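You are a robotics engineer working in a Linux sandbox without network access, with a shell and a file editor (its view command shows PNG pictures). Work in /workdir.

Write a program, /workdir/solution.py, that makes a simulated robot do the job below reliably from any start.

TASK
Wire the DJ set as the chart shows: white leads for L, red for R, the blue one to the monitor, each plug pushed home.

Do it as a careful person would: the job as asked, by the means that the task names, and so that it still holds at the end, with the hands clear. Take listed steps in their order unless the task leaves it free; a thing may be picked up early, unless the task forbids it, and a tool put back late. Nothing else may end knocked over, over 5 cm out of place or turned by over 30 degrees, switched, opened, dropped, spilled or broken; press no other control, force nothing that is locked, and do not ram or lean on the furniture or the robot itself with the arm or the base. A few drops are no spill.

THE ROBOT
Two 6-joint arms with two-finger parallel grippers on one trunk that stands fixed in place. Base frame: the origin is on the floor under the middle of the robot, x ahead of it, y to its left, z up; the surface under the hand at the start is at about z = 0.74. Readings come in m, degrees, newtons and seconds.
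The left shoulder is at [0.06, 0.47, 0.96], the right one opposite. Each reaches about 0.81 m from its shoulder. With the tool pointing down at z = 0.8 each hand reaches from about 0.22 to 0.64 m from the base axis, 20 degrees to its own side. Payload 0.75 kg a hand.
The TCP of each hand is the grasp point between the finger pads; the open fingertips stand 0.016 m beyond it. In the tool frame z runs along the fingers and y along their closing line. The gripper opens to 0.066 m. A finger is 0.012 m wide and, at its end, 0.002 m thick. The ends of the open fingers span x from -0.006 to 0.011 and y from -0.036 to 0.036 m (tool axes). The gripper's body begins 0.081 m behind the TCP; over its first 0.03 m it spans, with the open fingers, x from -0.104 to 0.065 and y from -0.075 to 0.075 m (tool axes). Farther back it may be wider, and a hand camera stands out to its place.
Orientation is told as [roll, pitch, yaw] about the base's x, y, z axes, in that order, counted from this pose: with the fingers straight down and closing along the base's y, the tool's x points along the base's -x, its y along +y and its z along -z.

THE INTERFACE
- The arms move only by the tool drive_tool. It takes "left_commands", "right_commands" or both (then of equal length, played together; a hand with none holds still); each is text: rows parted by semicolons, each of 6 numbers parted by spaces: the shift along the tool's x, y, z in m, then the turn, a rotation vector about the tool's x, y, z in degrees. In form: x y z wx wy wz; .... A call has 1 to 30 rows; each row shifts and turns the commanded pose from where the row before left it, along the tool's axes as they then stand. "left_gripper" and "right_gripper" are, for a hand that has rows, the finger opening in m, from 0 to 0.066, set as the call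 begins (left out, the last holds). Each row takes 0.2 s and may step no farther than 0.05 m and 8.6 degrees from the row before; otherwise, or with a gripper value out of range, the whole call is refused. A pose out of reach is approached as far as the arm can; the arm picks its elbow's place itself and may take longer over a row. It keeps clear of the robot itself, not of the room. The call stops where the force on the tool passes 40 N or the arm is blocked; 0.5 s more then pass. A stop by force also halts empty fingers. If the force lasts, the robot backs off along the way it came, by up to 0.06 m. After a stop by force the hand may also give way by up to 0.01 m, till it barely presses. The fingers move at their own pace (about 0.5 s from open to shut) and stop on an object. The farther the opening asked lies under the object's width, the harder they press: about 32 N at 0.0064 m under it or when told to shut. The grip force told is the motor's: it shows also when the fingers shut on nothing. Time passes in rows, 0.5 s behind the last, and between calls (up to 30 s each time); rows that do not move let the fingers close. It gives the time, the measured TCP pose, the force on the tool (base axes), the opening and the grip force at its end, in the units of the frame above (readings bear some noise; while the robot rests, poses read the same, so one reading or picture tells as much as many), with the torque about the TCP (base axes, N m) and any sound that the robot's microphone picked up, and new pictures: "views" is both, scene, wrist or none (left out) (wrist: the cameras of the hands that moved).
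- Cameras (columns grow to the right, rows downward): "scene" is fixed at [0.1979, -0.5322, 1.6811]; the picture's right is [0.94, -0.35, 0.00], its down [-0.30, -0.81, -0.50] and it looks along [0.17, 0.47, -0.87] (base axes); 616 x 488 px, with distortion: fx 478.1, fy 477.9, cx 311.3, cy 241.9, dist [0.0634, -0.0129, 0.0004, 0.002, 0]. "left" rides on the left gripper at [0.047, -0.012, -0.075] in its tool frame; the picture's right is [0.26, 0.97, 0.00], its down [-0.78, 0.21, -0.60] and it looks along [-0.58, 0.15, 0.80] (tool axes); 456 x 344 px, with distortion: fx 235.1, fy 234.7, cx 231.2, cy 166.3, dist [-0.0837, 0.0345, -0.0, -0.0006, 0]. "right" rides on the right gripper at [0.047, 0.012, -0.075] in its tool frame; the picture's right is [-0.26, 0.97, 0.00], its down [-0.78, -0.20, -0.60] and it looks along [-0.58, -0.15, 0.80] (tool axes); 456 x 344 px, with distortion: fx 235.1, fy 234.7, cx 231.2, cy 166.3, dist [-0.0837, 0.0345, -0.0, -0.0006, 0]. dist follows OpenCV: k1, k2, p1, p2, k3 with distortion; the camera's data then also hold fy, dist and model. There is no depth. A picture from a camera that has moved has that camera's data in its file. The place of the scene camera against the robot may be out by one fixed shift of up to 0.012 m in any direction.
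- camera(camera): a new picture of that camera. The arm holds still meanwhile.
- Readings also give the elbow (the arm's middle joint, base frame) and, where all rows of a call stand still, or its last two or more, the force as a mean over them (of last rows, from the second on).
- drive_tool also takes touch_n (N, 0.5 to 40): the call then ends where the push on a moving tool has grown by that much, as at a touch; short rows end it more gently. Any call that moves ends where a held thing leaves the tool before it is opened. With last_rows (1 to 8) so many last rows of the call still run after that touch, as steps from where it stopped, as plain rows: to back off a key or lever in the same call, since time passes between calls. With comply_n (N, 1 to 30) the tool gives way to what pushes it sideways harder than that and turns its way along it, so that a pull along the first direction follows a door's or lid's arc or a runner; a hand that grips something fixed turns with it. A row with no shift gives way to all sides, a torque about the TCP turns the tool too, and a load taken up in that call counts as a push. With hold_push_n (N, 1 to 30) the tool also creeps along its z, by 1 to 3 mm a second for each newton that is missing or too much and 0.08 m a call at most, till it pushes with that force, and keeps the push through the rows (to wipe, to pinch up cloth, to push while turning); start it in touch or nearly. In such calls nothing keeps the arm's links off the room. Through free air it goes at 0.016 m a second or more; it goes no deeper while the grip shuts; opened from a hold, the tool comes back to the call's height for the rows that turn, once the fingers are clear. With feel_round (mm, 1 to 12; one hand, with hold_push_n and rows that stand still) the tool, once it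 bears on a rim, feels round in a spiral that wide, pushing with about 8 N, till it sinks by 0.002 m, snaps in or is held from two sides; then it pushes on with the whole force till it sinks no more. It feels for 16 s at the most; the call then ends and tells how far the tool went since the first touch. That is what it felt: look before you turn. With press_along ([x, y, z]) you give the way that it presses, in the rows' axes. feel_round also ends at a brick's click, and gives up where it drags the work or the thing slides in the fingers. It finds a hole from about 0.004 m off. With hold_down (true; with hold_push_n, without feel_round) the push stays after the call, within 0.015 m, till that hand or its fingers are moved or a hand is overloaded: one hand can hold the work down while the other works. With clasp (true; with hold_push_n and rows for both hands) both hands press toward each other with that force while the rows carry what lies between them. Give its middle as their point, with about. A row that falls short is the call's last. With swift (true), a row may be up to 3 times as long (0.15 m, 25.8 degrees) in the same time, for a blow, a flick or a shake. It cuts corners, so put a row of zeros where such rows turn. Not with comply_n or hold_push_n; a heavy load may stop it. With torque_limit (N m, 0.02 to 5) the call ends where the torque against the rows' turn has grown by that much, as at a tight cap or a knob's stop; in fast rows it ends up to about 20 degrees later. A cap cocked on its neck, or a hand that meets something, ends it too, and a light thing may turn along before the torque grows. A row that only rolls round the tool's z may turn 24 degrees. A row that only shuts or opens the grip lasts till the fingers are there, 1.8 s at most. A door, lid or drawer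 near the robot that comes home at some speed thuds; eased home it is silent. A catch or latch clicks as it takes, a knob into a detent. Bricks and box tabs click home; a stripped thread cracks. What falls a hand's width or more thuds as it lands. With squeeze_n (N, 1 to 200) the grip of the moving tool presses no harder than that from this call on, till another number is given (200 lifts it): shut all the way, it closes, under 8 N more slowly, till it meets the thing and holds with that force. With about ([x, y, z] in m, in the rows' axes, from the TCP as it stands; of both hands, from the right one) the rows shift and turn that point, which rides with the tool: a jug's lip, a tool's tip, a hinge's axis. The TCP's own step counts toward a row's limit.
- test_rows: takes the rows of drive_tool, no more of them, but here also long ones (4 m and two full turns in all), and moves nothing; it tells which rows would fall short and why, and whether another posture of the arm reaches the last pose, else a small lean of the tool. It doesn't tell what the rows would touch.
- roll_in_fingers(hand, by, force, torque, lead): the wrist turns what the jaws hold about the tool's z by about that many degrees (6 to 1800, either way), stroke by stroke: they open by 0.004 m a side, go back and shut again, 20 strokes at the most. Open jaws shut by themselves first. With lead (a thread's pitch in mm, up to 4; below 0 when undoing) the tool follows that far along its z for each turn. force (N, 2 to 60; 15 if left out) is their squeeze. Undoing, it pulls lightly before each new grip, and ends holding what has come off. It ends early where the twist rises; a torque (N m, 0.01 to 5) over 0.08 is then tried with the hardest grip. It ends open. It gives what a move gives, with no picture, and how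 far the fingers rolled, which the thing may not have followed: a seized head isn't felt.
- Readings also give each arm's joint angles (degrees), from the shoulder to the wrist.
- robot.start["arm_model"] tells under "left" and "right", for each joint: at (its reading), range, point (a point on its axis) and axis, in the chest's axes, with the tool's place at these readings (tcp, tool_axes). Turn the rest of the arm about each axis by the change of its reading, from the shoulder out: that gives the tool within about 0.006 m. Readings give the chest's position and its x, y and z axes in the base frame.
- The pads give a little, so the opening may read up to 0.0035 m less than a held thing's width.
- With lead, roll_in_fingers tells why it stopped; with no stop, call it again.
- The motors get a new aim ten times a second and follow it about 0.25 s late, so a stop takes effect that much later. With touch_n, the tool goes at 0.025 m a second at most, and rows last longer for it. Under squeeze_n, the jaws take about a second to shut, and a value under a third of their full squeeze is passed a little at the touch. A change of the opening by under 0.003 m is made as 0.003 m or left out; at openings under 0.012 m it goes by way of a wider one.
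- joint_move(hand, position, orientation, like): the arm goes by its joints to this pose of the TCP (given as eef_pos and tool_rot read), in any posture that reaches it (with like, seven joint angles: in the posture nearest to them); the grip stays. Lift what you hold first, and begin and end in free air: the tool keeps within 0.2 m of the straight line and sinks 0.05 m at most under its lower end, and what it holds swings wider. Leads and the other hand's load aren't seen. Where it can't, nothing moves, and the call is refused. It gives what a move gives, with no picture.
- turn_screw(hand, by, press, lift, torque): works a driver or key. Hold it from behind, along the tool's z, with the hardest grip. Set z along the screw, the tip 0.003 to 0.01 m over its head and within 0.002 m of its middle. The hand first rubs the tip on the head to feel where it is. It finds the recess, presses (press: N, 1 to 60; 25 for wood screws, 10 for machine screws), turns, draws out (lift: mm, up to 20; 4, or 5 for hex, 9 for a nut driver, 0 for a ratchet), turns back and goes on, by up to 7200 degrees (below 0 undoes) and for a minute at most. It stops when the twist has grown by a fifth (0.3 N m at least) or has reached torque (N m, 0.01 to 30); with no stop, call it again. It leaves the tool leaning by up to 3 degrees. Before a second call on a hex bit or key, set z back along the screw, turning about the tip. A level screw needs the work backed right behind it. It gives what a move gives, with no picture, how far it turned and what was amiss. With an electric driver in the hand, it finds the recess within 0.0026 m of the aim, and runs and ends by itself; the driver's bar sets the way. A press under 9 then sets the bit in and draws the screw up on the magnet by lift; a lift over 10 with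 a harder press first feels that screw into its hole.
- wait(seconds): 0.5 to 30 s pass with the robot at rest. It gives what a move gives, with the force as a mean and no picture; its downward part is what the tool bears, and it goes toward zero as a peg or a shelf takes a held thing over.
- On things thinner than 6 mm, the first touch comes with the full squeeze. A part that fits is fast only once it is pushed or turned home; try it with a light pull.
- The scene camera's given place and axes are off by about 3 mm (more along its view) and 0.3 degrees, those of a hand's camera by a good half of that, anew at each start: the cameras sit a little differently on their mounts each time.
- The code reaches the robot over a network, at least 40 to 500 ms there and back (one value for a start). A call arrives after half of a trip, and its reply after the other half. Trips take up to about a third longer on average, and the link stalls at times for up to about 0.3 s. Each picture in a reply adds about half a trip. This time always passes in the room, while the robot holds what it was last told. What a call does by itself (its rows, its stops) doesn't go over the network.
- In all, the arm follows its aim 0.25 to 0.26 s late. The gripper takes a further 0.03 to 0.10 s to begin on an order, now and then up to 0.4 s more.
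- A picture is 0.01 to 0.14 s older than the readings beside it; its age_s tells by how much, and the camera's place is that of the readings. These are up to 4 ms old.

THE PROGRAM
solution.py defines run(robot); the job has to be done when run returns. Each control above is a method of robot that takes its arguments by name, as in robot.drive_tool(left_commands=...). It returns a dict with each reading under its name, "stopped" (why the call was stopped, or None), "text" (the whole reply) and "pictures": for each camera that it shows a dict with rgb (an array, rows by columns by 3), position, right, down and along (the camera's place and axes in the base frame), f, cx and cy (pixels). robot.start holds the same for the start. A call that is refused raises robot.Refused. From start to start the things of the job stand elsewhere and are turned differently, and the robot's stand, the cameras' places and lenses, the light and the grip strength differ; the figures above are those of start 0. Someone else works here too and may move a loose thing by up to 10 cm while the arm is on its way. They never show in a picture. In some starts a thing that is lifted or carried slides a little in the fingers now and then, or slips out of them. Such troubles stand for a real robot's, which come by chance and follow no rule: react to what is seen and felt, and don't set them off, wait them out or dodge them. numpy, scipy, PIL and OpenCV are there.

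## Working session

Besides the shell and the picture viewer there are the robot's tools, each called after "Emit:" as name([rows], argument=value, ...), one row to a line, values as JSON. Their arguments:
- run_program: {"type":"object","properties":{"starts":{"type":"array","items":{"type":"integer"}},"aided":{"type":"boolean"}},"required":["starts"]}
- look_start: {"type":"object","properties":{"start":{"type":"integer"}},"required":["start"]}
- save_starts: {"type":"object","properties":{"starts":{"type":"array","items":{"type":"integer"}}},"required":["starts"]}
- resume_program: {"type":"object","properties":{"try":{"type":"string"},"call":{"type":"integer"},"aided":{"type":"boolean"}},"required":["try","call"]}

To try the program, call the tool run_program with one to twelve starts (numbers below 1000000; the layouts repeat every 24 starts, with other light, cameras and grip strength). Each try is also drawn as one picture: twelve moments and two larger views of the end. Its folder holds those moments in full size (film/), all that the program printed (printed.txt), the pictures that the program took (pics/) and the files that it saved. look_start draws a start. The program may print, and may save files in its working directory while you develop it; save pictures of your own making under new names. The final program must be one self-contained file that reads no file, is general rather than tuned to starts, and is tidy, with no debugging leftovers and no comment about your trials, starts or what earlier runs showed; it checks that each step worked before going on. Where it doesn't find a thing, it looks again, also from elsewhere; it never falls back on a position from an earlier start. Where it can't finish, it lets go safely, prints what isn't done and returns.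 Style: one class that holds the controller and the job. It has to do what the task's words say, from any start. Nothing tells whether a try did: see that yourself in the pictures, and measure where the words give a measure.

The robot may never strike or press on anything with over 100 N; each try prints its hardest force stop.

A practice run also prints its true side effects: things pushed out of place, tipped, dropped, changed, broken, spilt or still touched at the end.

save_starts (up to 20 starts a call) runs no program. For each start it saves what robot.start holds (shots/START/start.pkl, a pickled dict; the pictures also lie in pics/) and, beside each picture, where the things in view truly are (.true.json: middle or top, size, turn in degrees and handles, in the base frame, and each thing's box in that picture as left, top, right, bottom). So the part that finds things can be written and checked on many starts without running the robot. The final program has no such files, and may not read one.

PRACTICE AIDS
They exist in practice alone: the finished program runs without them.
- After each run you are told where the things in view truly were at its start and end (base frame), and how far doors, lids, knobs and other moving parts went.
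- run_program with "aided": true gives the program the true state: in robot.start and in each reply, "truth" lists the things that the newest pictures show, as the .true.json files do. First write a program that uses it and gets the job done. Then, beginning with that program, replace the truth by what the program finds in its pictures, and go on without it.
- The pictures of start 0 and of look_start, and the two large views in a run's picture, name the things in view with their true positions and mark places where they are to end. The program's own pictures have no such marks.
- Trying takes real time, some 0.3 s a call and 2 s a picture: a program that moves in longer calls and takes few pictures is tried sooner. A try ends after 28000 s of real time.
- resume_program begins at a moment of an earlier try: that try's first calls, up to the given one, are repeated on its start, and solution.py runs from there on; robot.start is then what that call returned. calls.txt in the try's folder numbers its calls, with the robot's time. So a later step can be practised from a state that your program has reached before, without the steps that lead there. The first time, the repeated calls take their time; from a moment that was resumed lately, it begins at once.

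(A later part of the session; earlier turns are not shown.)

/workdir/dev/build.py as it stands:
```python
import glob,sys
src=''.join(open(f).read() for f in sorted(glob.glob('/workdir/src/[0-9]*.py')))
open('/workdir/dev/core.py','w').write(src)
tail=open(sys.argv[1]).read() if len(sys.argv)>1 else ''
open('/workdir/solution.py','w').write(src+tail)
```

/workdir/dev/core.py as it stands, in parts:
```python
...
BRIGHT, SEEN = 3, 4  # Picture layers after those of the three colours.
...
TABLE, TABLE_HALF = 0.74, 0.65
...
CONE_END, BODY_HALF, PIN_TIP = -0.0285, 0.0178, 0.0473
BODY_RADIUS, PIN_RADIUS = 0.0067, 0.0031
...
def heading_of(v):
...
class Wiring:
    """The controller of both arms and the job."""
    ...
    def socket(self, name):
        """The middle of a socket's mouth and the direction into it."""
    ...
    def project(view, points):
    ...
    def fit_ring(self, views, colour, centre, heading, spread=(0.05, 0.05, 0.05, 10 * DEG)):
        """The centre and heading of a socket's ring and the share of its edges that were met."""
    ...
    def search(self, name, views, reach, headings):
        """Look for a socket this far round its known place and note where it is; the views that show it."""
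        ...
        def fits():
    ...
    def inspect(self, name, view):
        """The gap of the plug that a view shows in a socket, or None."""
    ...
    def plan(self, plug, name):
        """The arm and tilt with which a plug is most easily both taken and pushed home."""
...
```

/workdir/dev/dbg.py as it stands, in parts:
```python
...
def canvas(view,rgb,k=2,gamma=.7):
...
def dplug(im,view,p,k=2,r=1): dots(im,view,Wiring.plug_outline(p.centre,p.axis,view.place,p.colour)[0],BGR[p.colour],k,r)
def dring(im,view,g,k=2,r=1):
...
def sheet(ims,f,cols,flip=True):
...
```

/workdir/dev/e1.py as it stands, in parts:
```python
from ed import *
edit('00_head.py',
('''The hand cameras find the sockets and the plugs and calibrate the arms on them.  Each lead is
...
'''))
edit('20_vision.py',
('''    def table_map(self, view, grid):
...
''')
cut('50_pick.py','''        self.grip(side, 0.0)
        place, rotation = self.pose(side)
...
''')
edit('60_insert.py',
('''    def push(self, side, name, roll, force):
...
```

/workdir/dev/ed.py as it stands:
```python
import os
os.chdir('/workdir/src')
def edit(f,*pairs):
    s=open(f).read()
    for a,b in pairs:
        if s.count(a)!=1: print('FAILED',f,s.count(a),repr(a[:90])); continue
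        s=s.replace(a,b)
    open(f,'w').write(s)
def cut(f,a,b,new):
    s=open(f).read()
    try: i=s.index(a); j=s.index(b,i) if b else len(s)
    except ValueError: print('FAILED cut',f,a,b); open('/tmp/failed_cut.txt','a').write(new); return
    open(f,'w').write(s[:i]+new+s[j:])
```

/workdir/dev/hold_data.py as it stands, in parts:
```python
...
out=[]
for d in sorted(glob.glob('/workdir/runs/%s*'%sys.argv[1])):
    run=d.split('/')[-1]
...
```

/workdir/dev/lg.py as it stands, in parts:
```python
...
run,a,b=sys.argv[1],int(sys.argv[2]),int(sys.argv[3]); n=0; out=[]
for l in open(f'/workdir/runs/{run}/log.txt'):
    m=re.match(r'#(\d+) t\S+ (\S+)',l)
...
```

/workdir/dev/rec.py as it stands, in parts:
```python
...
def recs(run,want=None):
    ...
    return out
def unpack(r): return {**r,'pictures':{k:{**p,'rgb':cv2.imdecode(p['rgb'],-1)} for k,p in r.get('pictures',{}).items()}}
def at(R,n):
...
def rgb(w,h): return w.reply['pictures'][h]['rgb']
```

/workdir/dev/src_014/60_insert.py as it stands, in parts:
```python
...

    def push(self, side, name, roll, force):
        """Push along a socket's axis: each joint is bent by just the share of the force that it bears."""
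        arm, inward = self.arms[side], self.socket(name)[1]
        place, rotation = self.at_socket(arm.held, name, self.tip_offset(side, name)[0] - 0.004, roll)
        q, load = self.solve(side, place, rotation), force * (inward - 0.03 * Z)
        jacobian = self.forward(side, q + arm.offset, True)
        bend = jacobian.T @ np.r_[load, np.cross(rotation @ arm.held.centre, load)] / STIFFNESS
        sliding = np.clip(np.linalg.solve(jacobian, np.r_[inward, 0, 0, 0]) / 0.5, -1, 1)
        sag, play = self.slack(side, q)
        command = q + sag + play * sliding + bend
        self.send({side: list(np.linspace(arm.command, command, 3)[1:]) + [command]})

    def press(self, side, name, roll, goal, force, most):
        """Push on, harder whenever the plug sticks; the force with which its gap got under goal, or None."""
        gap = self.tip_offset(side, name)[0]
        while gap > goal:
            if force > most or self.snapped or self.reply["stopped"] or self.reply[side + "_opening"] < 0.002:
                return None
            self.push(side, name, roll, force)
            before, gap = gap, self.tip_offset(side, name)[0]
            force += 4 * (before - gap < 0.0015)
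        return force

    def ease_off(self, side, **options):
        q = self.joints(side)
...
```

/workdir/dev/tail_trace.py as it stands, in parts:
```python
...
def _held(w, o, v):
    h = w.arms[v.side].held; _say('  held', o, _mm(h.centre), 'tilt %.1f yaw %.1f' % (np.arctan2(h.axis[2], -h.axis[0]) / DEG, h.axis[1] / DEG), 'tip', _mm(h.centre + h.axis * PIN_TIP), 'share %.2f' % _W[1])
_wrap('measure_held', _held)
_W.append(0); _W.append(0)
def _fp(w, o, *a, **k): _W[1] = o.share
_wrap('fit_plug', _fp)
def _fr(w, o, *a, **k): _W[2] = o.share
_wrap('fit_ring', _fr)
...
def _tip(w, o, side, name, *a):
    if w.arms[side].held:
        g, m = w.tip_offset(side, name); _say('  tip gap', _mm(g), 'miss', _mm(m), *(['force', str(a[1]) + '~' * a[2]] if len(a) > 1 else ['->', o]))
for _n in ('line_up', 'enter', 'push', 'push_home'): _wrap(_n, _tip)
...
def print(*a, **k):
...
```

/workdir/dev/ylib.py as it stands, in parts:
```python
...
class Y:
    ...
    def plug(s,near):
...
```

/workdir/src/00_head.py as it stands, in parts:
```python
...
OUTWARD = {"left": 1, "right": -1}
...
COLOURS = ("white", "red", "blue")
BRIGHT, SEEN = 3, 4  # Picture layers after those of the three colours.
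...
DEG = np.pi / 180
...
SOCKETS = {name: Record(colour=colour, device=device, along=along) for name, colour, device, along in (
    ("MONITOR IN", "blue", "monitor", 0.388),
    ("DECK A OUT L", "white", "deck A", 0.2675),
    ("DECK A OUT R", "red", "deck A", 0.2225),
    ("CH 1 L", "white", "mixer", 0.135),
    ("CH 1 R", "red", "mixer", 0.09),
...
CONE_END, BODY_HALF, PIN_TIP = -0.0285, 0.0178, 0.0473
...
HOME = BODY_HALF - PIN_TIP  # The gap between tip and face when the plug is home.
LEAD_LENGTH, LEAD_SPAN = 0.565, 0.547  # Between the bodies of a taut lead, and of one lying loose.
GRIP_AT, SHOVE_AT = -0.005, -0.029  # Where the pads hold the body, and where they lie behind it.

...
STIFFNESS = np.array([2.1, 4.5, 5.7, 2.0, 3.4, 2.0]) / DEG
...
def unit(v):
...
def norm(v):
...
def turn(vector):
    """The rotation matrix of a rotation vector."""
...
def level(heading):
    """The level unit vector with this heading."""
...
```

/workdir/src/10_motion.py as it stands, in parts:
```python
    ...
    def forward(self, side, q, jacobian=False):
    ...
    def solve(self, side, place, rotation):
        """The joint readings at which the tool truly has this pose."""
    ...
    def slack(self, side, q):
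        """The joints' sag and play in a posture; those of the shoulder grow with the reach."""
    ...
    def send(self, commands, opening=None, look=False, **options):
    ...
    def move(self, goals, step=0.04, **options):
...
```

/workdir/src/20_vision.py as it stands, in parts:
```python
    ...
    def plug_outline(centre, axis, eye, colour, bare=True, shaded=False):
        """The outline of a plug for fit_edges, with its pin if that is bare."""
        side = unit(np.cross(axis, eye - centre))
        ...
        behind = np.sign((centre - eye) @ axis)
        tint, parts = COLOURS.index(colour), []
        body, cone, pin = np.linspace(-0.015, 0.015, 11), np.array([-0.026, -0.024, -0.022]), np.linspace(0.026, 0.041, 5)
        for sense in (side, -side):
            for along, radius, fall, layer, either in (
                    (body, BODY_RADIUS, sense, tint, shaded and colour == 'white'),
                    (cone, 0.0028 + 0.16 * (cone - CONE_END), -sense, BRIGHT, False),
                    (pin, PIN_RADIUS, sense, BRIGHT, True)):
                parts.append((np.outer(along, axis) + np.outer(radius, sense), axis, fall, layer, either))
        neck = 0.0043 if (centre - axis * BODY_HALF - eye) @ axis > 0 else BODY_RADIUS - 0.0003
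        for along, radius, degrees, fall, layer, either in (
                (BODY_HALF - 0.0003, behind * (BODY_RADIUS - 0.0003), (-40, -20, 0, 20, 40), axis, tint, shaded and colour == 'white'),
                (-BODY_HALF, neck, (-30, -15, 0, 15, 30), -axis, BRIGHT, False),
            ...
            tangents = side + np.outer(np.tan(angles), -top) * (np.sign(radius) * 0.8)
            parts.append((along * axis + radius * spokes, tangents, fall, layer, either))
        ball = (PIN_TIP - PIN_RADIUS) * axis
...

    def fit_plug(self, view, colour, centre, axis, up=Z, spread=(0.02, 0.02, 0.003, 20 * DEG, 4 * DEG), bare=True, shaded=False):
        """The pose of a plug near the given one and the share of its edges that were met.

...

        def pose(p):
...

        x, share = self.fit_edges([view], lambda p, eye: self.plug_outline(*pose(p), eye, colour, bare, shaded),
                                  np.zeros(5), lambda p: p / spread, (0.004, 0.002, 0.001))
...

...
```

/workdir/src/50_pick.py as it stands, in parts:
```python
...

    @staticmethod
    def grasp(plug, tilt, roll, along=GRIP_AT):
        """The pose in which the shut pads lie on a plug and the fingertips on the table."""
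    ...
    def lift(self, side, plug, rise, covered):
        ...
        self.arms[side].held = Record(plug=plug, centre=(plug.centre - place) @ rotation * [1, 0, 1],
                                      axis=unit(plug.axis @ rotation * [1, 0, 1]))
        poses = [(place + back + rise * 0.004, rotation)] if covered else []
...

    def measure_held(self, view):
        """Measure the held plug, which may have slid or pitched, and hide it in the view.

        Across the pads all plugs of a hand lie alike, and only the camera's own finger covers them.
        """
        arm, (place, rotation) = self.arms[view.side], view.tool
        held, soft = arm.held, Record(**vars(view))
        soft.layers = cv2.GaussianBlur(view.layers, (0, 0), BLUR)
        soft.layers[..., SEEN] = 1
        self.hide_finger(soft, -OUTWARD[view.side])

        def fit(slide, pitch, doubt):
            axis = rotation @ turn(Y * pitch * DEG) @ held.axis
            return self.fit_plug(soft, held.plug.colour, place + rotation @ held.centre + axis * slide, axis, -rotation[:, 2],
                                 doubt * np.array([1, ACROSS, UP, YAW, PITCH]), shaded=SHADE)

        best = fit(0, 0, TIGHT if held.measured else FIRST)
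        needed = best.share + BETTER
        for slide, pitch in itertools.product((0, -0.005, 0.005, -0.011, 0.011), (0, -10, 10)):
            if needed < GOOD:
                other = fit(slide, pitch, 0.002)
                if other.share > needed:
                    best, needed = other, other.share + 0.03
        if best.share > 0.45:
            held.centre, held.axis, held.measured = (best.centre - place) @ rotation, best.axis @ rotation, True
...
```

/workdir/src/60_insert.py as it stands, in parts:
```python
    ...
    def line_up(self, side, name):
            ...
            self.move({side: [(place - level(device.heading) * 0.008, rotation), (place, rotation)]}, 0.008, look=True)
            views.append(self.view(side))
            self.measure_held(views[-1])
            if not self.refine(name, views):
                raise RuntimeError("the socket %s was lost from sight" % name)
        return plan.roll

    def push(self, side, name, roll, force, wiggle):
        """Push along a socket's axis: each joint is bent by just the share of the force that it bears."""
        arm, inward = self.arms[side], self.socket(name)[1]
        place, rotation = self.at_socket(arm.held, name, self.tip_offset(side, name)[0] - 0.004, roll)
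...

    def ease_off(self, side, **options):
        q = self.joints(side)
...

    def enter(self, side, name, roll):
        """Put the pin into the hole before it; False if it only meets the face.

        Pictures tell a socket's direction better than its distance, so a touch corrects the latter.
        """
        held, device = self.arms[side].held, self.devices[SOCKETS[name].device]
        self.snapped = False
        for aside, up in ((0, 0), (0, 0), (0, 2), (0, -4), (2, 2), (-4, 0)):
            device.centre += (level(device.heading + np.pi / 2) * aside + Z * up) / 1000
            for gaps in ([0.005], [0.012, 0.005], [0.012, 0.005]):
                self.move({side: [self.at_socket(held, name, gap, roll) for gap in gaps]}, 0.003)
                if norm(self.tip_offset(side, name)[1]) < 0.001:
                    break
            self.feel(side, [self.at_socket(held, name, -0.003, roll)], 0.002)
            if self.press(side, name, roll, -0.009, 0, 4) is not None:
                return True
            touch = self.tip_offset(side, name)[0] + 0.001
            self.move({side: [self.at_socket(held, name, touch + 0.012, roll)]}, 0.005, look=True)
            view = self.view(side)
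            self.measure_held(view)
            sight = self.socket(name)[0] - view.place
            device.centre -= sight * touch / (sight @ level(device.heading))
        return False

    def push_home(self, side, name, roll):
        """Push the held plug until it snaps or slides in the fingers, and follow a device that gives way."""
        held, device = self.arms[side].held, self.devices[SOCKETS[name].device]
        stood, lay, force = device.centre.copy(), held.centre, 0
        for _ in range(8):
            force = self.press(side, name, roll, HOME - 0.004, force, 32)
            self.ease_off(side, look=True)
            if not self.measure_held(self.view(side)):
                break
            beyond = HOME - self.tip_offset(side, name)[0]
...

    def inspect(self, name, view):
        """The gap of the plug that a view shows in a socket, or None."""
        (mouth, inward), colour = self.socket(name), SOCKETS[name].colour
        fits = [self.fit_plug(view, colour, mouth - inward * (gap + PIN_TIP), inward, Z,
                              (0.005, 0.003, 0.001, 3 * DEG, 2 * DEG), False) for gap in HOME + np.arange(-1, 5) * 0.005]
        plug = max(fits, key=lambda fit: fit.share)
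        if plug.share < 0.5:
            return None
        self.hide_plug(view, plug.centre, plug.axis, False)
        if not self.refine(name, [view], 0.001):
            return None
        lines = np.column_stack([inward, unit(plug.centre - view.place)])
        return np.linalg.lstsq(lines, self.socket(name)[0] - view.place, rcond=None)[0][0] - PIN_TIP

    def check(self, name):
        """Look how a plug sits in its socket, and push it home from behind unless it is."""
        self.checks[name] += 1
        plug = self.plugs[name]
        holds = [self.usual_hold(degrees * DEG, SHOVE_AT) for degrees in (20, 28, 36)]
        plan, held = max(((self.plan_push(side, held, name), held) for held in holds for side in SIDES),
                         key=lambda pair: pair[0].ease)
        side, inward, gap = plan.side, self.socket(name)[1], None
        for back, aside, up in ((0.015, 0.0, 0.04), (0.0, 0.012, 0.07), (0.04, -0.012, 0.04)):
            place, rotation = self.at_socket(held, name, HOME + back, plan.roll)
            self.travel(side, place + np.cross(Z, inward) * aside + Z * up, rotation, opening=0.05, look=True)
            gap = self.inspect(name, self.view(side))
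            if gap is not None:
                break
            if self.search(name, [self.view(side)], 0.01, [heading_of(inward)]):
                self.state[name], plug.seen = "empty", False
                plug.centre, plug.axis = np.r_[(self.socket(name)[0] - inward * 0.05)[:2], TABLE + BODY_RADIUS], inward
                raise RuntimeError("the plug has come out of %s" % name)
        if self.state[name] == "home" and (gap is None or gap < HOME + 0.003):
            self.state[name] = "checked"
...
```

```bash
cd /workdir/dev; python3 - <<'E'
from ed import *
cut('50_pick.py','    def measure_held','    @staticmethod\n    def holding','''    def measure_held(self, view):
        """Measure the held plug and hide it in the view; it counts as slid or pitched only if that fits clearly better."""
        held, (place, rotation), soft = self.arms[view.side].held, view.tool, Record(**vars(view))
        soft.layers = cv2.GaussianBlur(view.layers, (0, 0), 0.5)
        soft.layers[..., SEEN] = 1
        self.hide_finger(soft, -OUTWARD[view.side])

        def fit(slide, pitch, doubt):
            axis = rotation @ turn(Y * pitch * DEG) @ held.axis
            return self.fit_plug(soft, held.plug.colour, place + rotation @ held.centre + axis * slide, axis,
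                                 -rotation[:, 2], doubt * np.array([1, 0.3, 0.6, 5, 20]), shaded=True)

        best = fit(0, 0, held.doubt)
        needed = best.share + (0.15 if held.doubt < 0.001 else 0.08)
        for slide, pitch in itertools.product((0, -0.005, 0.005, -0.011, 0.011), (0, -10, 10)):
            other = fit(slide, pitch, 0.002) if needed < 0.9 else best
            if other.share > needed:
                best, needed = other, other.share + 0.03
        if best.share > 0.5:
            held.centre, held.axis, held.doubt = (best.centre - place) @ rotation, best.axis @ rotation, 0.0002
        self.hide_plug(view, place + rotation @ held.centre, rotation @ held.axis)
        return best.share > 0.5

''')
edit('50_pick.py',("axis=unit(plug.axis @ rotation * [1, 0, 1]))","axis=unit(plug.axis @ rotation * [1, 0, 1]), doubt=0.001)"))
edit('20_vision.py',('''        """The outline of a plug for fit_edges, with its pin if that is bare."""''','''        """The outline of a plug for fit_edges, with its pin if that is bare; shaded, white may look dark."""'''),
("tint, parts = COLOURS.index(colour), []","tint, either, parts = COLOURS.index(colour), shaded and colour == \"white\", []"),
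("sense, tint, shaded and colour == 'white'),","sense, tint, either),"),("axis, tint, shaded and colour == 'white'),","axis, tint, either),"),
("for along, radius, fall, layer, either in (\n                    (body","for along, radius, *edge in (\n                    (body"),
("np.outer(radius, sense), axis, fall, layer, either))","np.outer(radius, sense), axis, *edge))"),
("for along, radius, degrees, fall, layer, either in (","for along, radius, degrees, *edge in ("),
("tangents, fall, layer, either))","tangents, *edge))"),
("        body, cone, pin = np.linspace(-0.015, 0.015, 11), np.array([-0.026, -0.024, -0.022]), np.linspace(0.026, 0.041, 5)\n",
 "        body, cone, pin = (np.linspace(*span) / 1000 for span in ((-15, 15, 11), (-26, -22, 3), (26, 41, 5)))\n"),
("20 * DEG, 4 * DEG), bare=True, shaded=False):","20 * DEG, 4 * DEG), **looks):"),("eye, colour, bare, shaded),","eye, colour, **looks),"))
cut('60_insert.py','    def push(self','    def ease_off','''    def push(self, side, name, roll, force):
        """Push along a socket's axis: each joint is bent by just the share of the force that it bears."""
        arm, inward = self.arms[side], self.socket(name)[1]
        place, rotation = self.at_socket(arm.held, name, self.tip_offset(side, name)[0] - 0.004, roll)
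        q, load = self.solve(side, place, rotation), force * (inward - 0.03 * Z)
        jacobian = self.forward(side, q + arm.offset, True)
        bend = jacobian.T @ np.r_[load, np.cross(rotation @ arm.held.centre, load)] / STIFFNESS
        sliding = np.clip(np.linalg.solve(jacobian, np.r_[inward, 0, 0, 0]) / 0.5, -1, 1)
        sag, play = self.slack(side, q)
        command = q + sag + play * sliding + bend
        self.send({side: [(arm.command + command) / 2, command, command]})

    def press(self, side, name, roll, goal, force, most):
        """Push on, harder when the plug sticks; the force that got its gap under goal, or None."""
        gap = self.tip_offset(side, name)[0]
        while gap > goal:
            if force > most or self.snapped or self.reply["stopped"] or self.reply[side + "_opening"] < 0.002:
                return None
            self.push(side, name, roll, force)
            before, gap = gap, self.tip_offset(side, name)[0]
            force += 4 * (before - gap < 0.0015)
        return force

''')
cut('60_insert.py','    def enter(self','    def push_home','''    def enter(self, side, name, roll):
        """Put the pin into the hole before it; False if it only meets the face.

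        Pictures tell directions better than distances, so a touch corrects the socket's distance.
        """
        arm, device = self.arms[side], self.devices[SOCKETS[name].device]
        held, inward, nearer = arm.held, level(device.heading), HALO[SOCKETS[name].colour]
        self.snapped = False
        for aside, up in ((0, 0.5), (0, 0.5), (0, 2.5), (0, -1.5), (2, 0.5), (-2, 0.5)):
            (place, rotation), aim = self.pose(side), (np.cross(Z, inward) * aside + Z * up) / 1000
            sight = self.socket(name)[0] - place - rotation @ arm.mount[0]
            device.centre += aim - sight * nearer / (sight @ inward)
            for gaps in ([0.005], [0.012, 0.005], [0.012, 0.005]):
                self.move({side: [self.at_socket(held, name, gap, roll) for gap in gaps]}, 0.003)
                if norm(self.tip_offset(side, name)[1]) < 0.001:
                    break
            self.feel(side, [self.at_socket(held, name, -0.003, roll)], 0.002)
            self.press(side, name, roll, -0.009, 0, 4)
            stall = self.tip_offset(side, name)[0]
            if stall < -0.003 and self.press(side, name, roll, max(stall - 0.004, -0.014), 4,
                                             16 if stall < -0.007 else 12):
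                return True
            place, rotation = self.pose(side)
            device.centre -= aim
            self.move({side: [self.at_socket(held, name, max(stall, 0) + 0.012, roll)]}, 0.005, look=True)
            view = self.view(side)
            self.measure_held(view)
            self.refine(name, [view])
            tip = place + rotation @ (held.centre + held.axis * PIN_TIP)
            nearer = np.clip((self.socket(name)[0] - tip) @ inward + 0.001, -0.003, 0.005)
        return False

''')
edit('60_insert.py',("stood, lay, force = device.centre.copy(), held.centre, 0","stood, lay, force = device.centre.copy(), held.centre, 4"),
("""3 * DEG, 2 * DEG), False) for gap in HOME + np.arange(-1, 5) * 0.005]""","""3 * DEG, 2 * DEG), bare=False)
                for gap in HOME + np.arange(-1, 5) * 0.005]"""))
edit('00_head.py',("GRIP_AT, SHOVE_AT =","HALO = {\"white\": 0.002, \"red\": 0.0007, \"blue\": 0.0004}  # How much nearer than it is a held plug looks.\nGRIP_AT, SHOVE_AT ="))
s=open('/workdir/dev/tail_trace.py').read()
s=s.replace("str(a[1]) + '~' * a[2]","str(a[1])").replace("""'share %.2f' % _W[1])""","""'share %.2f' % max(_S[-16:])); _S.clear()""").replace("def _fp(w, o, *a, **k): _W[1] = o.share","_S = []\ndef _fp(w, o, *a, **k):\n    if k.get('shaded'): _S.append(o.share)")
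open('/workdir/dev/tail_trace.py','w').write(s)
E
grep -n "parts = \[part" -B3 -A5 ../src/20_vision.py
```

```text
230-        angles = np.array([-40, -20, 0, 20, 40]) * DEG
231-        spokes = np.outer(np.cos(angles), ahead) + np.outer(np.sin(angles), side)
232-        parts.append((ball + PIN_RADIUS * spokes, np.cross(spokes, eye - centre - ball), spokes, BRIGHT, True))
233:        parts = [part for part in parts if bare or not part[4]]
234-        points, tangents, falls = (np.vstack([np.broadcast_to(part[k], part[0].shape) for part in parts])
235-                                   for k in range(3))
236-        counts = [len(part[0]) for part in parts]
237-        return (centre + points, tangents, falls, *(np.repeat([part[k] for part in parts], counts) for k in (3, 4)))
238-
```

```bash
cd /workdir/dev; python3 - <<'E'
from ed import *
cut('20_vision.py',"        for sense in (side, -side):\n            for along","        neck = ",'''        for sense in (side, -side):
            edges = ((body, BODY_RADIUS, sense, tint, either),
                     (cone, 0.0028 + 0.16 * (cone - CONE_END), -sense, BRIGHT, False),
                     (pin, PIN_RADIUS, sense, BRIGHT, True))
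            parts += [(np.outer(along, axis) + np.outer(radius, sense), axis, *edge)
                      for along, radius, *edge in edges[:2 + bare]]
''')
edit('20_vision.py',("""        parts.append((ball + PIN_RADIUS * spokes, np.cross(spokes, eye - centre - ball), spokes, BRIGHT, True))
        parts = [part for part in parts if bare or not part[4]]
""","""        parts += [(ball + PIN_RADIUS * spokes, np.cross(spokes, eye - centre - ball), spokes, BRIGHT, True)] * bare
"""))
E
python3 build.py; grep -h "INSPECT" ../runs/015_start*/log.txt | awk '{g=$NF; if(g=="None") n++; else if (g>-27.5||g<-31.5) print; else ok++} END{print n, ok}'; for s in 0 2 3; do grep -B2 "INSPECT.*None" ../runs/015_start$s/log.txt | grep -o "^#[0-9]* \|INSPECT.*" | paste - - | head -12 ; done
```

```text
== INSPECT CH 1 L in gap -20.9
== INSPECT DECK A OUT L in gap -17.5
== INSPECT CH 1 L in gap -20.6
== INSPECT CH 2 R in gap -19.6
== INSPECT CH 1 R in gap -18.7
== INSPECT BOOTH in gap -27.2
11 27
#598 	INSPECT DECK A OUT L home gap None
#599 	INSPECT DECK A OUT L home gap None
#600 	INSPECT DECK A OUT L home gap None
#601 	INSPECT DECK A OUT R home gap None
#602 	INSPECT DECK A OUT R home gap None
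#603 	INSPECT DECK A OUT R home gap None
#544 	INSPECT AMP IN R in gap None
#545 	INSPECT AMP IN R in gap None
```

```bash
cd /workdir/dev; cat > t19.py <<'E'
# t19.py RUN:n,… : redo inspect on recorded pictures
from rec import *
import sys,re
ims=[]
for arg in sys.argv[1:]:
    if ':' not in arg: continue
    run,ns=arg.split(':'); ns=[int(n) for n in ns.split(',')]; R=recs(run,lambda n,st,r: n in ns); log=open(f'/workdir/runs/{run}/log.txt').read()
    for n in ns:
        name=re.search(r'INSPECT (.*?) (in|home) gap',log[log.index(f'\n#{n} '):])[1]
        w=at(R,n); h=list(R[n].r['pictures'])[0]; v=w.view(h); fits=[]; f0=w.fit_plug
        w.fit_plug=lambda *a,**k: fits.append(f0(*a,**k)) or fits[-1]
        mo0=w.socket(name)[0]; g=w.inspect(name,v); k=2; im=canvas(v,rgb(w,h),k); b=max(fits,key=lambda f:f.share); dplug(im,v,b,k,0)
        mo,i=w.socket(name); dring(im,v,Record(centre=mo,heading=heading_of(i),colour='blue'),k,0)
        u=Wiring.project(v,mo0[None])[0]*k; x0=int(np.clip(u[0]-150,0,612)); y0=int(np.clip(u[1]-220,0,388))
        im=np.ascontiguousarray(im[y0:y0+300,x0:x0+300][::-1,::-1]); cv2.putText(im,f'{run[9:]} #{n} {b.share:.2f} {g if g is None else round(g*1000,1)}',(5,15),0,.5,(0,255,255)); ims.append(im)
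sheet(ims,'a.png',min(len(ims),4),False)
E
OMP_NUM_THREADS=1 python3 t19.py 015_start0:598,599,600,601,602,603 015_start3:544,545
```

```text
(no output)
```

View /workdir/v/a.png

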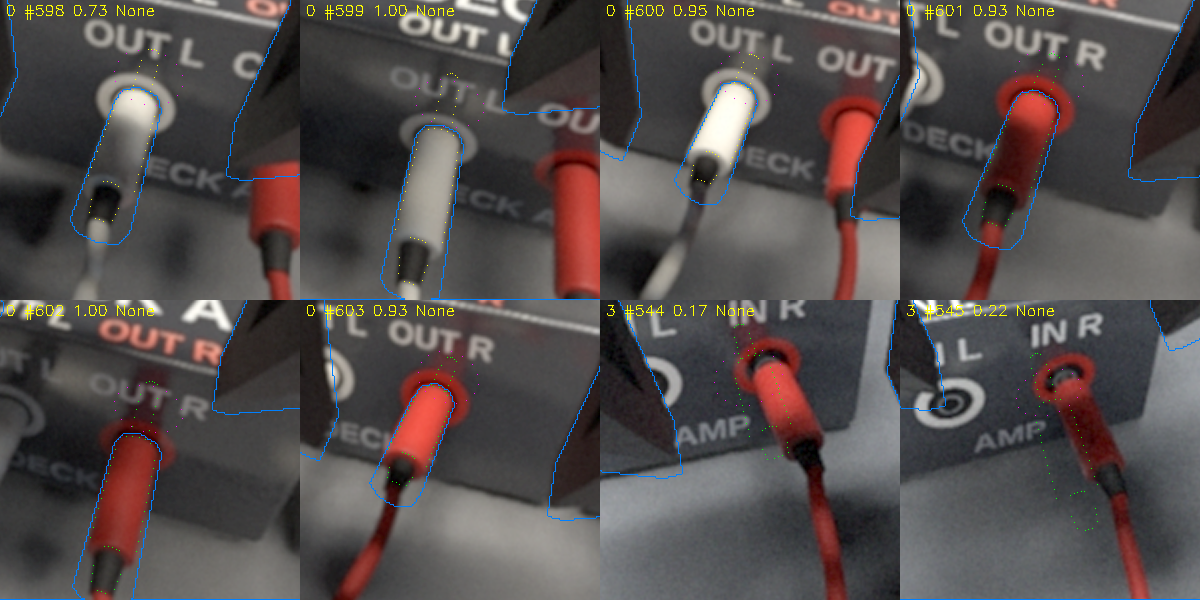

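```bash
cd /workdir/dev; python3 - <<'E'
from ed import *
cut('60_insert.py','    def inspect','    def check(self','''    def inspect(self, name, view):
        """The gap of the plug that a view shows in a socket, or None; notes where its device has got to."""
        (mouth, inward), colour, plug = self.socket(name), SOCKETS[name].colour, None
        for aside, out in itertools.product((0, -0.007, 0.007, -0.014, 0.014), np.arange(-2, 5) * 0.005):
            if not plug or plug.share < 0.85:
                fit = self.fit_plug(view, colour, mouth + np.cross(Z, inward) * aside - inward * (BODY_HALF + out),
                                    inward, Z, (0.005, 0.003, 0.0007, 8 * DEG, 2 * DEG), bare=False, shaded=True)
                plug = fit if not plug or fit.share > plug.share + 0.03 else plug
        if plug.share < 0.6:
            return None
        self.hide_plug(view, plug.centre, plug.axis, False)
        ring = max((self.fit_ring([view], colour, plug.centre + plug.axis * (BODY_HALF + out), heading_of(plug.axis),
                                  (0.01, 0.01, 0.001, 0.001)) for out in np.arange(5) * 0.005), key=lambda r: r.share)
        if ring.share < 0.5:
            return None
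        device = self.devices[SOCKETS[name].device]
        if abs(ring.heading - device.heading) > 5 * DEG and SOCKETS[name].device != "mixer":
            device.heading = ring.heading
        device.centre += ring.centre - self.socket(name)[0]
        lines = np.column_stack([plug.axis, unit(view.place - ring.centre)])
        return np.linalg.lstsq(lines, ring.centre - plug.centre, rcond=None)[0][0] - PIN_TIP

''')
edit('60_insert.py',("""        side, inward, gap = plan.side, self.socket(name)[1], None
""","""        side, inward, gap, views = plan.side, self.socket(name)[1], None, []
"""),("""            gap = self.inspect(name, self.view(side))
            if gap is not None:
                break
            if self.search(name, [self.view(side)], 0.01, [heading_of(inward)]):
                self.state[name], plug.seen = "empty", False
                plug.centre, plug.axis = np.r_[(self.socket(name)[0] - inward * 0.05)[:2], TABLE + BODY_RADIUS], inward
                raise RuntimeError("the plug has come out of %s" % name)
""","""            views.append(self.view(side))
            gap = self.inspect(name, self.view(side))
            if gap is not None:
                break
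        if gap is None and len(self.search(name, views, 0.02, [heading_of(inward)])) > 1:
            self.state[name], plug.seen = "empty", False
            plug.centre, plug.axis = np.r_[(self.socket(name)[0] - inward * 0.05)[:2], TABLE + BODY_RADIUS], inward
            raise RuntimeError("the plug has come out of %s" % name)
"""))
E
python3 build.py; cat > t20.py <<'E'
from rec import *
import sys,re,glob,time
for d in sorted(glob.glob('/workdir/runs/%s*'%sys.argv[1])):
    run=d.split('/')[-1]; log=open(d+'/log.txt').read(); R=recs(run,lambda n,st,r: r.get('pictures') and st.startswith('check')); out=[]
    for n in sorted(R)[1:]:
        m=re.search(r'INSPECT (.*?) (in|home) gap (\S+)',log[log.index(f'\n#{n} '):]); w=at(R,n); v=w.view(list(R[n].r['pictures'])[0]); t=time.time(); dv=w.devices[SOCKETS[m[1]].device]; c=dv.centre.copy(); h=dv.heading
        g=w.inspect(m[1],v); out.append(f"{n}:{m[3]}>{g if g is None else round(g*1000,1)}"+(f"[moved {norm(dv.centre-c)*1000:.0f} {(dv.heading-h)/DEG:.0f}]" if norm(dv.centre-c)>.004 or dv.heading!=h else ''))
    print(run,*out)
E
OMP_NUM_THREADS=1 python3 t20.py 015; python3 ov.py 015_start23 | tail -22 | cut -c1-200
```

```text
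015_start0 230:-20.9>-20.9 597:-30.9>-28.3 598:None>-29.5[moved 16 0] 599:None>-29.4[moved 17 0] 600:None>-29.5[moved 15 0] 601:None>-28.4[moved 18 0] 602:None>-28.5[moved 17 0] 603:None>-28.2[moved 16 0] 604:-30.5>-29.7 605:-30.0>-29.1 606:-29.7>-29.7 608:-29.7>-30.2 609:-30.4>-29.2 610:-30.8>-30.1 611:-30.5>-29.6 612:-29.8>-30.4 613:-30.2>-29.5 614:-29.5>-30.3 615:-28.2>-29.1
015_start11 293:-29.3>-28.7 621:None>None 761:None>None 888:None>None
015_start12
015_start18 578:-17.5>-17.9
015_start2 737:-30.2>-28.6[moved 4 0] 738:-29.7>None 739:-30.4>-29.6 740:-29.4>-30.0 741:-29.4>-29.5 742:-30.8>-30.1 744:-29.4>-30.2 745:-28.1>-28.6 746:-30.9>-30.2 747:-29.3>-28.5 748:-30.9>-30.2 749:-30.0>-29.3 750:-30.6>-29.6 751:-31.0>-29.9
015_start23 296:-20.6>-20.7 421:-19.6>-20.5
015_start3 295:-18.7>-19.9 340:-27.2>-27.6 544:None>-23.8[moved 9 0] 545:None>-23.5[moved 10 0]
015_start5
-- 015_start23 bR^ bL^ MON^ aR^ pR^ pL^ mL mR aL^ 1L~ 1L 1R BOO 2L 2R bR bL~ MON aR pR pL~ pL~ bL aL pL~ bL~ pL~
    #62 pR:467,-11,-89 draw | STOP #75 draw_out>lay_down>release>move 61 N | #75 stopped in row 3 (right hand): the force on the tool passed its limit at 61 N (the 
    #181 1L:412,195,-86 e0.95 | #228 this grip does not reach CH 1 L laid 432,319,0?
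    #235 1L:425,290,-35 e0.75 | STOP #291 push_home>push 40 N | IN
    CH 1 L in gap -20.6
    #397 2R:273,167,87 e0.68 | STOP #416 push_home>push 40 N | IN
    CH 2 R in gap -19.6
    #468 bL:310,-356,-95 e0.87 | #519 this grip does not reach DECK B OUT L laid 474,-56,0?
    #611 pL:484,-239,-70 e0.42 | #657 this grip does not reach AMP IN L laid 394,-206,0?
    #676 pL:407,-241,-54 e0.97 | #683 AMP IN L is not seen laid 354,-231,0?
    #693 bL:409,-105,-35 e0.87 | #695 a white moved
    #732 pL:361,-246,-46 e0.97 | #739 AMP IN L is not seen laid 414,-206,0?
    #749 bL:412,-108,-39 e0.87 | #756 DECK B OUT L is not seen laid 454,-56,0?
    #769 pL:415,-218,-10 e0.97 | #776 AMP IN L is not seen | STOP #777 let_go>lay_down>travel>move 47 N | #777 stopped in row 6 (right hand): the force on the tool passed its limit at 47 N (the laid 3
```

```bash
cd /workdir/dev; python3 lg.py 015_start23 575 684 | cut -c1-210 | grep -v "enter \|enter>feel" | head -70; OMP_NUM_THREADS=1 python3 top.py 015_start23:611 015_start23:676 015_start23
```

```text
#575 push_home l[552.5 396.4 794.2] F[-24 0 3] o12.6 | gap -28.9 miss [0. 0.4 -1.1] f 12
#576 push_home l[554.7 396.5 794.2] F[-22 2 3] o12.6 HEARD snap | gap -31.2 miss [0. 0.5 -1.] f 12
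#577 push_home>ease_off l[554.6 396.5 794.2] F[-1 -1 3] o12.6* | held [0.1 0.2 12.7] tilt 13.5 yaw 0.3 tip [-45.9 0.5 23.8] sh 0.77 | gap -31.0 miss [0. 1.1 1.9] -> None
#578 release>grip l[554.8 396. 794.3] F[1 0 0] o25.5
#579 release l[543.6 394.8 843.9] F[7 0 -2] o25.5 | == RESULT DECK A OUT R home device [579.3 413.6 783.3] | == NEXT #582 pR:396,-162,-51 ease 0.97 missing
#583 pick>travel l[225.7 572.8 1001.3] F[-3 -2 -2] o65.6
#584 pick>travel r[375.6 -133.7 826.4] F[-3 -5 0] o40.1* | spot [-5. 26.] False
#585 pick r[390. -153. 784.1] F[2 1 1] o25.8*
#586 pick>feel r[391.8 -151.4 759.7] F[-4 -5 2] o25.8
#587 pick>grip r[392.7 -150.4 759.2] F[-3 -6 1] o12.2
#588 pick>lift r[393.6 -148.8 815.7] F[0 0 -4] o12.2* | held [1. 0. 13.5] tilt 24.4 yaw 0.0 tip [-42. 0.1 33.] sh 0.92
#589 line_up>travel r[428.3 -225. 796.4] F[1 1 2] o12.2* | held [1. -0. 13.7] tilt 23.5 yaw 0.2 tip [-42.4 0.1 32.6] sh 0.89 | ring AMP IN R True [549.1 -250.9 783.1] -4.0 sh 1.00 1
#590 line_up r[465.5 -231. 793.7] F[-5 -4 1] o12.2* | held [1. -0.1 13.7] tilt 23.5 yaw 0.1 tip [-42.3 -0. 32.6] sh 0.82 | ring AMP IN R True [548.5 -251.1 783.3] -4.0 sh 1.00 2
#591 line_up r[482.8 -239.7 799.8] F[-4 -4 0] o12.2* | held [0.8 -0.1 13.8] tilt 22.8 yaw 0.3 tip [-42.8 0.1 32.1] sh 0.83 | ring AMP IN R True [547.9 -251. 783.4] -4.0 sh 1.00 3 | gap 11.0 miss [-0.1 -0.9 1.] 
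#596 push_home r[507.3 -240.4 799.1] F[-10 -4 3] o12.2 | gap -12.7 miss [-0. -0.4 -1.] f 0
#597 push_home r[509.7 -240.6 799.4] F[-8 -4 2] o12.2 | gap -15.1 miss [-0. -0.5 -0.6] f 0
#598 push_home r[512. -241. 799.3] F[-9 -3 2] o12.2 | gap -17.4 miss [-0. -0.7 -0.7] f 0
#599 push_home r[513.7 -241. 799.4] F[-10 -5 3] o12.2 | gap -19.0 miss [-0. -0.6 -0.7] f 0
#600 push_home r[514.2 -241.1 799.4] F[-12 -4 3] o12.2 | gap -19.5 miss [-0. -0.6 -0.9] f 0
#601 push_home r[515.1 -241.3 799.3] F[-12 -3 2] o12.2 | gap -20.3 miss [-0. -0.6 -1.1] f 4
#602 push_home r[516.8 -241.6 799.4] F[-17 -2 2] o12.2 | gap -22.0 miss [-0.1 -1.1 -1.] f 8
#603 push_home r[519.4 -241.9 799.7] F[-18 -3 2] o12.2 | gap -24.6 miss [-0.1 -1.2 -0.6] f 8
#604 push_home r[521.8 -241.9 799.4] F[-17 -2 1] o12.2 | gap -27.0 miss [-0.1 -0.9 -0.9] f 8
#605 push_home r[524.4 -242.2 799.6] F[-16 -3 2] o12.2 HEARD snap | gap -29.6 miss [-0.1 -1.1 -0.7] f 8
#606 push_home>ease_off r[524.4 -241.9 799.7] F[0 2 -1] o12.2* | held [1. 0.1 13.6] tilt 21.1 yaw 0.4 tip [-43.2 0.4 30.6] sh 0.44 | gap -29.3 miss [-0.1 -0.8 1.] -> None
#607 release>grip r[524.6 -242.2 799.8] F[3 2 -2] o26.5
#608 release r[512.7 -243.5 849.9] F[6 4 -2] o26.5 | == RESULT AMP IN R home device [549.4 -228.5 783.4] | == NEXT #611 pL:484,-239,-70 ease 0.42 missing
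#612 pick>travel l[223.5 573.7 1000.9] F[-4 -3 -2] o65.6
#613 pick>travel r[445.8 -215.5 823.6] F[-4 -4 2] o40.1* | spot [-5. 26.] True
#614 pick r[467.8 -228.4 786.8] F[-7 -4 4] o25.8*
#615 pick>feel r[476.4 -226.6 760.8] F[-4 -4 3] o25.8
#616 pick>grip r[478.1 -227.4 761.] F[-1 -3 4] o12.2
#617 pick>lift r[445.2 -185. 810.4] F[4 6 -5] o12.2* | held [4.1 -0. 12.7] tilt 36.8 yaw -1.9 tip [-33.7 -1.6 41.] sh 0.40
#618 line_up>travel r[426.2 -184.6 794.9] F[1 1 2] o12.6* | held [3.8 -0.1 12.8] tilt 36.4 yaw -2.1 tip [-34.3 -1.8 40.8] sh 0.28 | ring AMP IN L True [552.6 -205.5 783.1] -4.0 sh 1.00 1
#619 line_up r[466.3 -184.7 792.2] F[-6 -3 2] o12.6* | held [3.2 0.5 13.1] tilt 35.4 yaw -0.7 tip [-35.3 -0.1 40.5] sh 0.38 | ring AMP IN L True [553.3 -206.2 782.7] -4.0 sh 0.99 2
#620 line_up r[484.2 -193. 797.3] F[-5 -3 2] o12.6* | held [-1.4 0.5 16.3] tilt 32.0 yaw -0.4 tip [-41.5 0.2 41.3] sh 0.37 | ring AMP IN L True [552.9 -206.2 782.8] -4.0 sh 0.97 3 | gap 6.4 miss [0.1 1.4 2.8] -
#657 line_up>travel r[445.4 -186. 796.6] F[3 1 2] o12.6* | held [4.9 0.2 12.8] tilt 7.8 yaw -0.1 tip [-42. 0.2 19.2] sh 0.42 | ring AMP IN L True [554.4 -206.8 782.4] -4.0 sh 1.00 1 | !! #657 Setback: this grip
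#658 let_go>lay_down>travel r[404.9 -206. 785.4] F[9 -2 3] o12.6
#659 let_go>lay_down>feel r[405.7 -206.5 768.4] F[6 0 4] o12.6
#660 let_go>lay_down>release>grip r[407.7 -207.6 768.2] F[3 -1 1] o25.5
#661 let_go>lay_down>release r[401.5 -212.3 817.] F[12 1 -6] o25.5 | == LAID pL:394,-206,0? mate mL:490,165,92
#665 survey>look_at>travel l[223.8 573. 1001.8] F[-3 -1 -2] o65.6
#666 survey>look_at>travel r[399.7 -163.5 970.9] F[-6 -7 -2] o65.3*
#671 survey>look_at>travel l[227. 574.4 1001.3] F[-4 -2 -1] o65.6
#672 survey>look_at>travel r[408.9 -151.9 970.5] F[-8 -8 -2] o65.3* | == NEXT #676 pL:407,-241,-54 ease 0.97 missing
#677 pick>travel l[225.4 573.1 1000.7] F[-3 -2 -2] o65.6
#678 pick>travel r[392.5 -211.5 825.8] F[-4 -5 1] o40.5* | spot [-5. 26.] False
#679 pick r[393.6 -211.2 792.7] F[-14 8 16] o25.2*
#680 pick>feel r[395.9 -216.9 761.6] F[-17 2 12] o25.2
#681 pick>grip r[398.2 -219.1 759.7] F[-16 2 10] o12.2
#682 pick>lift r[400.9 -221.1 813.8] F[0 0 -4] o12.2* | held [-8. 0.6 15.8] tilt 24.6 yaw -0.0 tip [-51. 0.6 35.5] sh 0.74
#683 line_up>travel r[413.2 -200.7 782.9] F[-22 -15 12] o15.6* | held False [-8. 0.6 15.8] tilt 24.6 yaw -0.0 tip [-51. 0.6 35.5] sh 0.30 | !! #683 Setback: the socket AMP IN L is not seen
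#684 let_go>lay_down>travel r[339.6 -223.6 779.3] F[1 2 3] o12.9
```

View /workdir/v/a.png

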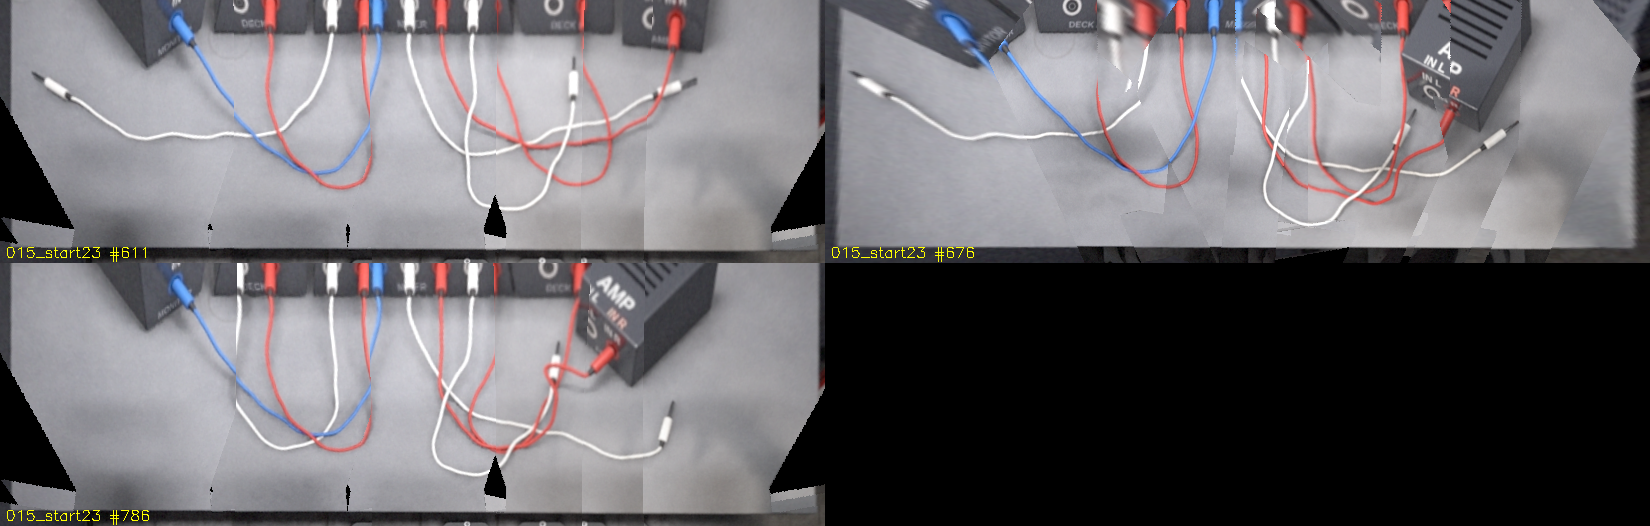

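```bash
cd /workdir/runs/015_start23; ls; head -c 600 calls.txt; cat printed.txt | head; cd ../../dev; cat > x.py <<'E'
from rec import *
import glob
for d in sorted(glob.glob('/workdir/runs/015*')):
    f=open(d+'/rec.pkl','rb'); last={}; print(d[-8:]); names=set()
    while True:
        try: n,st,kw,r,state=pickle.load(f)
        except Exception: break
        for t in r.get('truth',[]):
            names.add(t['name'])
            if 'plug' in t['name'] or 'lead' in t['name']: continue
            c=np.r_[t['centre'],t.get('yaw',0)/300]
            if t['name'] in last and norm(c-last[t['name']][0])>.006: print('  ',n,'(',last[t['name']][1],')',st,t['name'],last[t['name']][0]*[1e3,1e3,1e3,300],c*[1e3,1e3,1e3,300])
            last[t['name']]=c,n
    print(names)
E
python3 x.py
```

```text
calls.txt
film
film.png
log.txt
pics
printed.txt
rec.pkl
solution.py
1 0.9 s joint_move
2 1.7 s joint_move
3 5.0 s drive_tool
4 9.4 s drive_tool
5 14.7 s drive_tool
6 18.4 s drive_tool
7 23.7 s drive_tool
8 28.0 s drive_tool
9 32.1 s drive_tool
10 34.0 s drive_tool
11 35.9 s drive_tool
12 61.3 s drive_tool
13 65.9 s drive_tool
14 67.6 s drive_tool
15 69.7 s drive_tool
16 71.1 s drive_tool
17 73.5 s drive_tool
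18 77.2 s drive_tool
19 78.7 s drive_tool
20 80.3 s drive_tool
21 82.1 s drive_tool
22 86.7 s drive_tool
23 89.2 s drive_tool
24 91.3 s drive_tool
25 97.2 s drive_tool
26 99.2 s drive_tool
27 105.3 s drive_tool
28 107.4 s drive_tool
29 109.5 s drive_tool
3stopped 12 home
5_start0
{'red lead', 'red plug', 'blue lead', 'white lead', 'white plug', 'blue plug'}
_start11
{'red lead', 'red plug', 'blue lead', 'white lead', 'white plug', 'blue plug'}
_start12
{'red lead', 'red plug', 'blue lead', 'white lead', 'white plug', 'blue plug'}
_start18
{'red lead', 'red plug', 'blue lead', 'white lead', 'white plug', 'blue plug'}
5_start2
{'red lead', 'red plug', 'blue lead', 'white lead', 'white plug', 'blue plug'}
_start23
{'red lead', 'red plug', 'blue lead', 'white lead', 'white plug', 'blue plug'}
5_start3
{'red lead', 'red plug', 'blue lead', 'white lead', 'white plug', 'blue plug'}
5_start5
{'red lead', 'red plug', 'blue lead', 'white lead', 'white plug', 'blue plug'}
```

```bash
cd /workdir/dev; cat > x.py <<'E'
from rec import *
R=recs('015_start23',lambda n,st,r: 650<n<690)
for n in sorted(R)[1:]:
    r=R[n].r; P=[t for t in r.get('truth',[]) if t['name']=='red plug' and t['centre'][1]<-.17]
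    if r.get('pictures') or n<665: print(n,r['clock'],R[n].st,r['right_eef_pos'],r['right_wrist_force'],[(t['centre'],t['yaw']) for t in P],r.get('heard'))
E
python3 x.py; python3 hv.py 015_start23:657,662,663,664
```

```text
651 1356.1 enter>move [0.5081, -0.1985, 0.7985] [-6.6, -4.1, 0.2] [([0.541, -0.247, 0.785], -124.0)] None
652 1358.1 enter>move [0.5083, -0.1983, 0.7987] [-7.5, -2.6, -0.1] [([0.541, -0.247, 0.785], -124.0)] None
653 1359.7 enter>feel [0.5144, -0.1989, 0.7978] [-8.5, -3.1, 0.2] [([0.541, -0.247, 0.785], -129.0)] None
654 1360.9 enter>push [0.515, -0.1986, 0.7975] [-13.9, -5.1, 3.5] [([0.541, -0.247, 0.785], -130.0)] None
655 1362.0 enter>push [0.5152, -0.1985, 0.7974] [-17.4, -4.5, 1.7] [([0.541, -0.247, 0.785], -130.0)] None
656 1363.4 enter>move [0.5019, -0.1985, 0.7987] [5.8, 5.5, -2.0] [([0.541, -0.247, 0.785], -130.0)] None
657 1365.4 line_up>travel>move [0.4454, -0.186, 0.7966] [3.0, 0.9, 2.2] [([0.541, -0.247, 0.785], -112.0)] None
658 1368.0 let_go>lay_down>travel>move [0.4049, -0.206, 0.7854] [9.3, -1.8, 2.7] [([0.541, -0.247, 0.785], -104.0)] None
659 1369.8 let_go>lay_down>feel [0.4057, -0.2065, 0.7684] [6.0, -0.3, 4.4] [([0.541, -0.247, 0.785], -111.0)] None
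660 1372.1 let_go>lay_down>release>grip [0.4077, -0.2076, 0.7682] [2.9, -0.9, 1.0] [([0.541, -0.247, 0.785], -114.0)] None
661 1373.9 let_go>lay_down>release>move [0.4015, -0.2123, 0.817] [12.5, 1.2, -5.7] [([0.541, -0.247, 0.785], -85.0)] None
662 1376.5 survey>tour>move [0.2247, -0.0579, 1.0031] [-3.6, -7.0, -2.3] [([0.426, -0.172, 0.785], -118.0)] None
663 1379.0 survey>tour>move [0.2261, -0.1593, 1.0013] [3.5, 5.2, 1.6] [([0.426, -0.172, 0.785], -118.0)] None
664 1381.1 survey>tour>move [0.2285, -0.2598, 0.9988] [3.1, 3.8, 1.4] [([0.426, -0.172, 0.785], -118.0)] None
666 1388.9 survey>look_at>travel>move [0.3997, -0.1635, 0.9709] [-6.4, -7.2, -2.1] [([0.426, -0.172, 0.785], -118.0)] None
667 1393.4 survey>tour>move [0.2947, -0.019, 0.9807] [-5.6, -9.8, -3.2] [([0.426, -0.172, 0.785], -118.0)] None
668 1395.5 survey>tour>move [0.3277, -0.1081, 0.982] [5.8, 6.0, 0.8] [([0.426, -0.172, 0.785], -118.0)] None
669 1397.6 survey>tour>move [0.3289, -0.2087, 0.9804] [6.0, 4.3, 1.1] [([0.426, -0.172, 0.785], -118.0)] None
670 1399.7 survey>tour>move [0.3293, -0.3085, 0.9771] [4.9, 3.3, 1.1] [([0.426, -0.172, 0.785], -118.0)] None
672 1410.0 survey>look_at>travel>move [0.4089, -0.1519, 0.9705] [-8.1, -7.7, -1.8] [([0.426, -0.172, 0.785], -118.0)] None
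673 1419.1 survey>tour>move [0.2965, -0.0687, 0.9425] [5.1, 6.6, 1.2] [([0.426, -0.172, 0.785], -118.0)] None
674 1424.5 survey>tour>move [0.33, -0.0879, 0.9413] [-4.0, -6.0, -0.4] [([0.426, -0.172, 0.785], -118.0)] None
675 1426.6 survey>tour>move [0.3491, -0.1824, 0.9413] [3.6, 5.3, 0.1] [([0.426, -0.172, 0.785], -118.0)] None
676 1431.9 survey>tour>move [0.328, -0.2781, 0.9595] [3.1, 3.1, -1.5] [([0.426, -0.172, 0.785], -118.0)] None
678 1449.7 pick>travel>move [0.3925, -0.2115, 0.8258] [-4.3, -5.4, 1.3] [([0.426, -0.172, 0.785], -118.0)] None
679 1451.6 pick>move [0.3936, -0.2112, 0.7927] [-14.5, 8.2, 16.1] [([0.426, -0.173, 0.785], -118.0)] None
682 1457.2 pick>lift>move [0.4009, -0.2211, 0.8138] [0.0, 0.1, -3.6] [([0.43, -0.179, 0.785], -117.0)] None
683 1459.9 line_up>travel>move [0.4132, -0.2007, 0.7829] [-22.4, -15.2, 11.8] [] None
688 1472.1 find_devices>look_at>travel>move [0.3558, -0.3247, 0.9729] [-0.9, 0.3, -3.2] [] None
689 1473.6 find_devices>look_at>travel>move [0.2843, -0.3574, 0.97] [4.1, 1.5, 2.5] [] None
```

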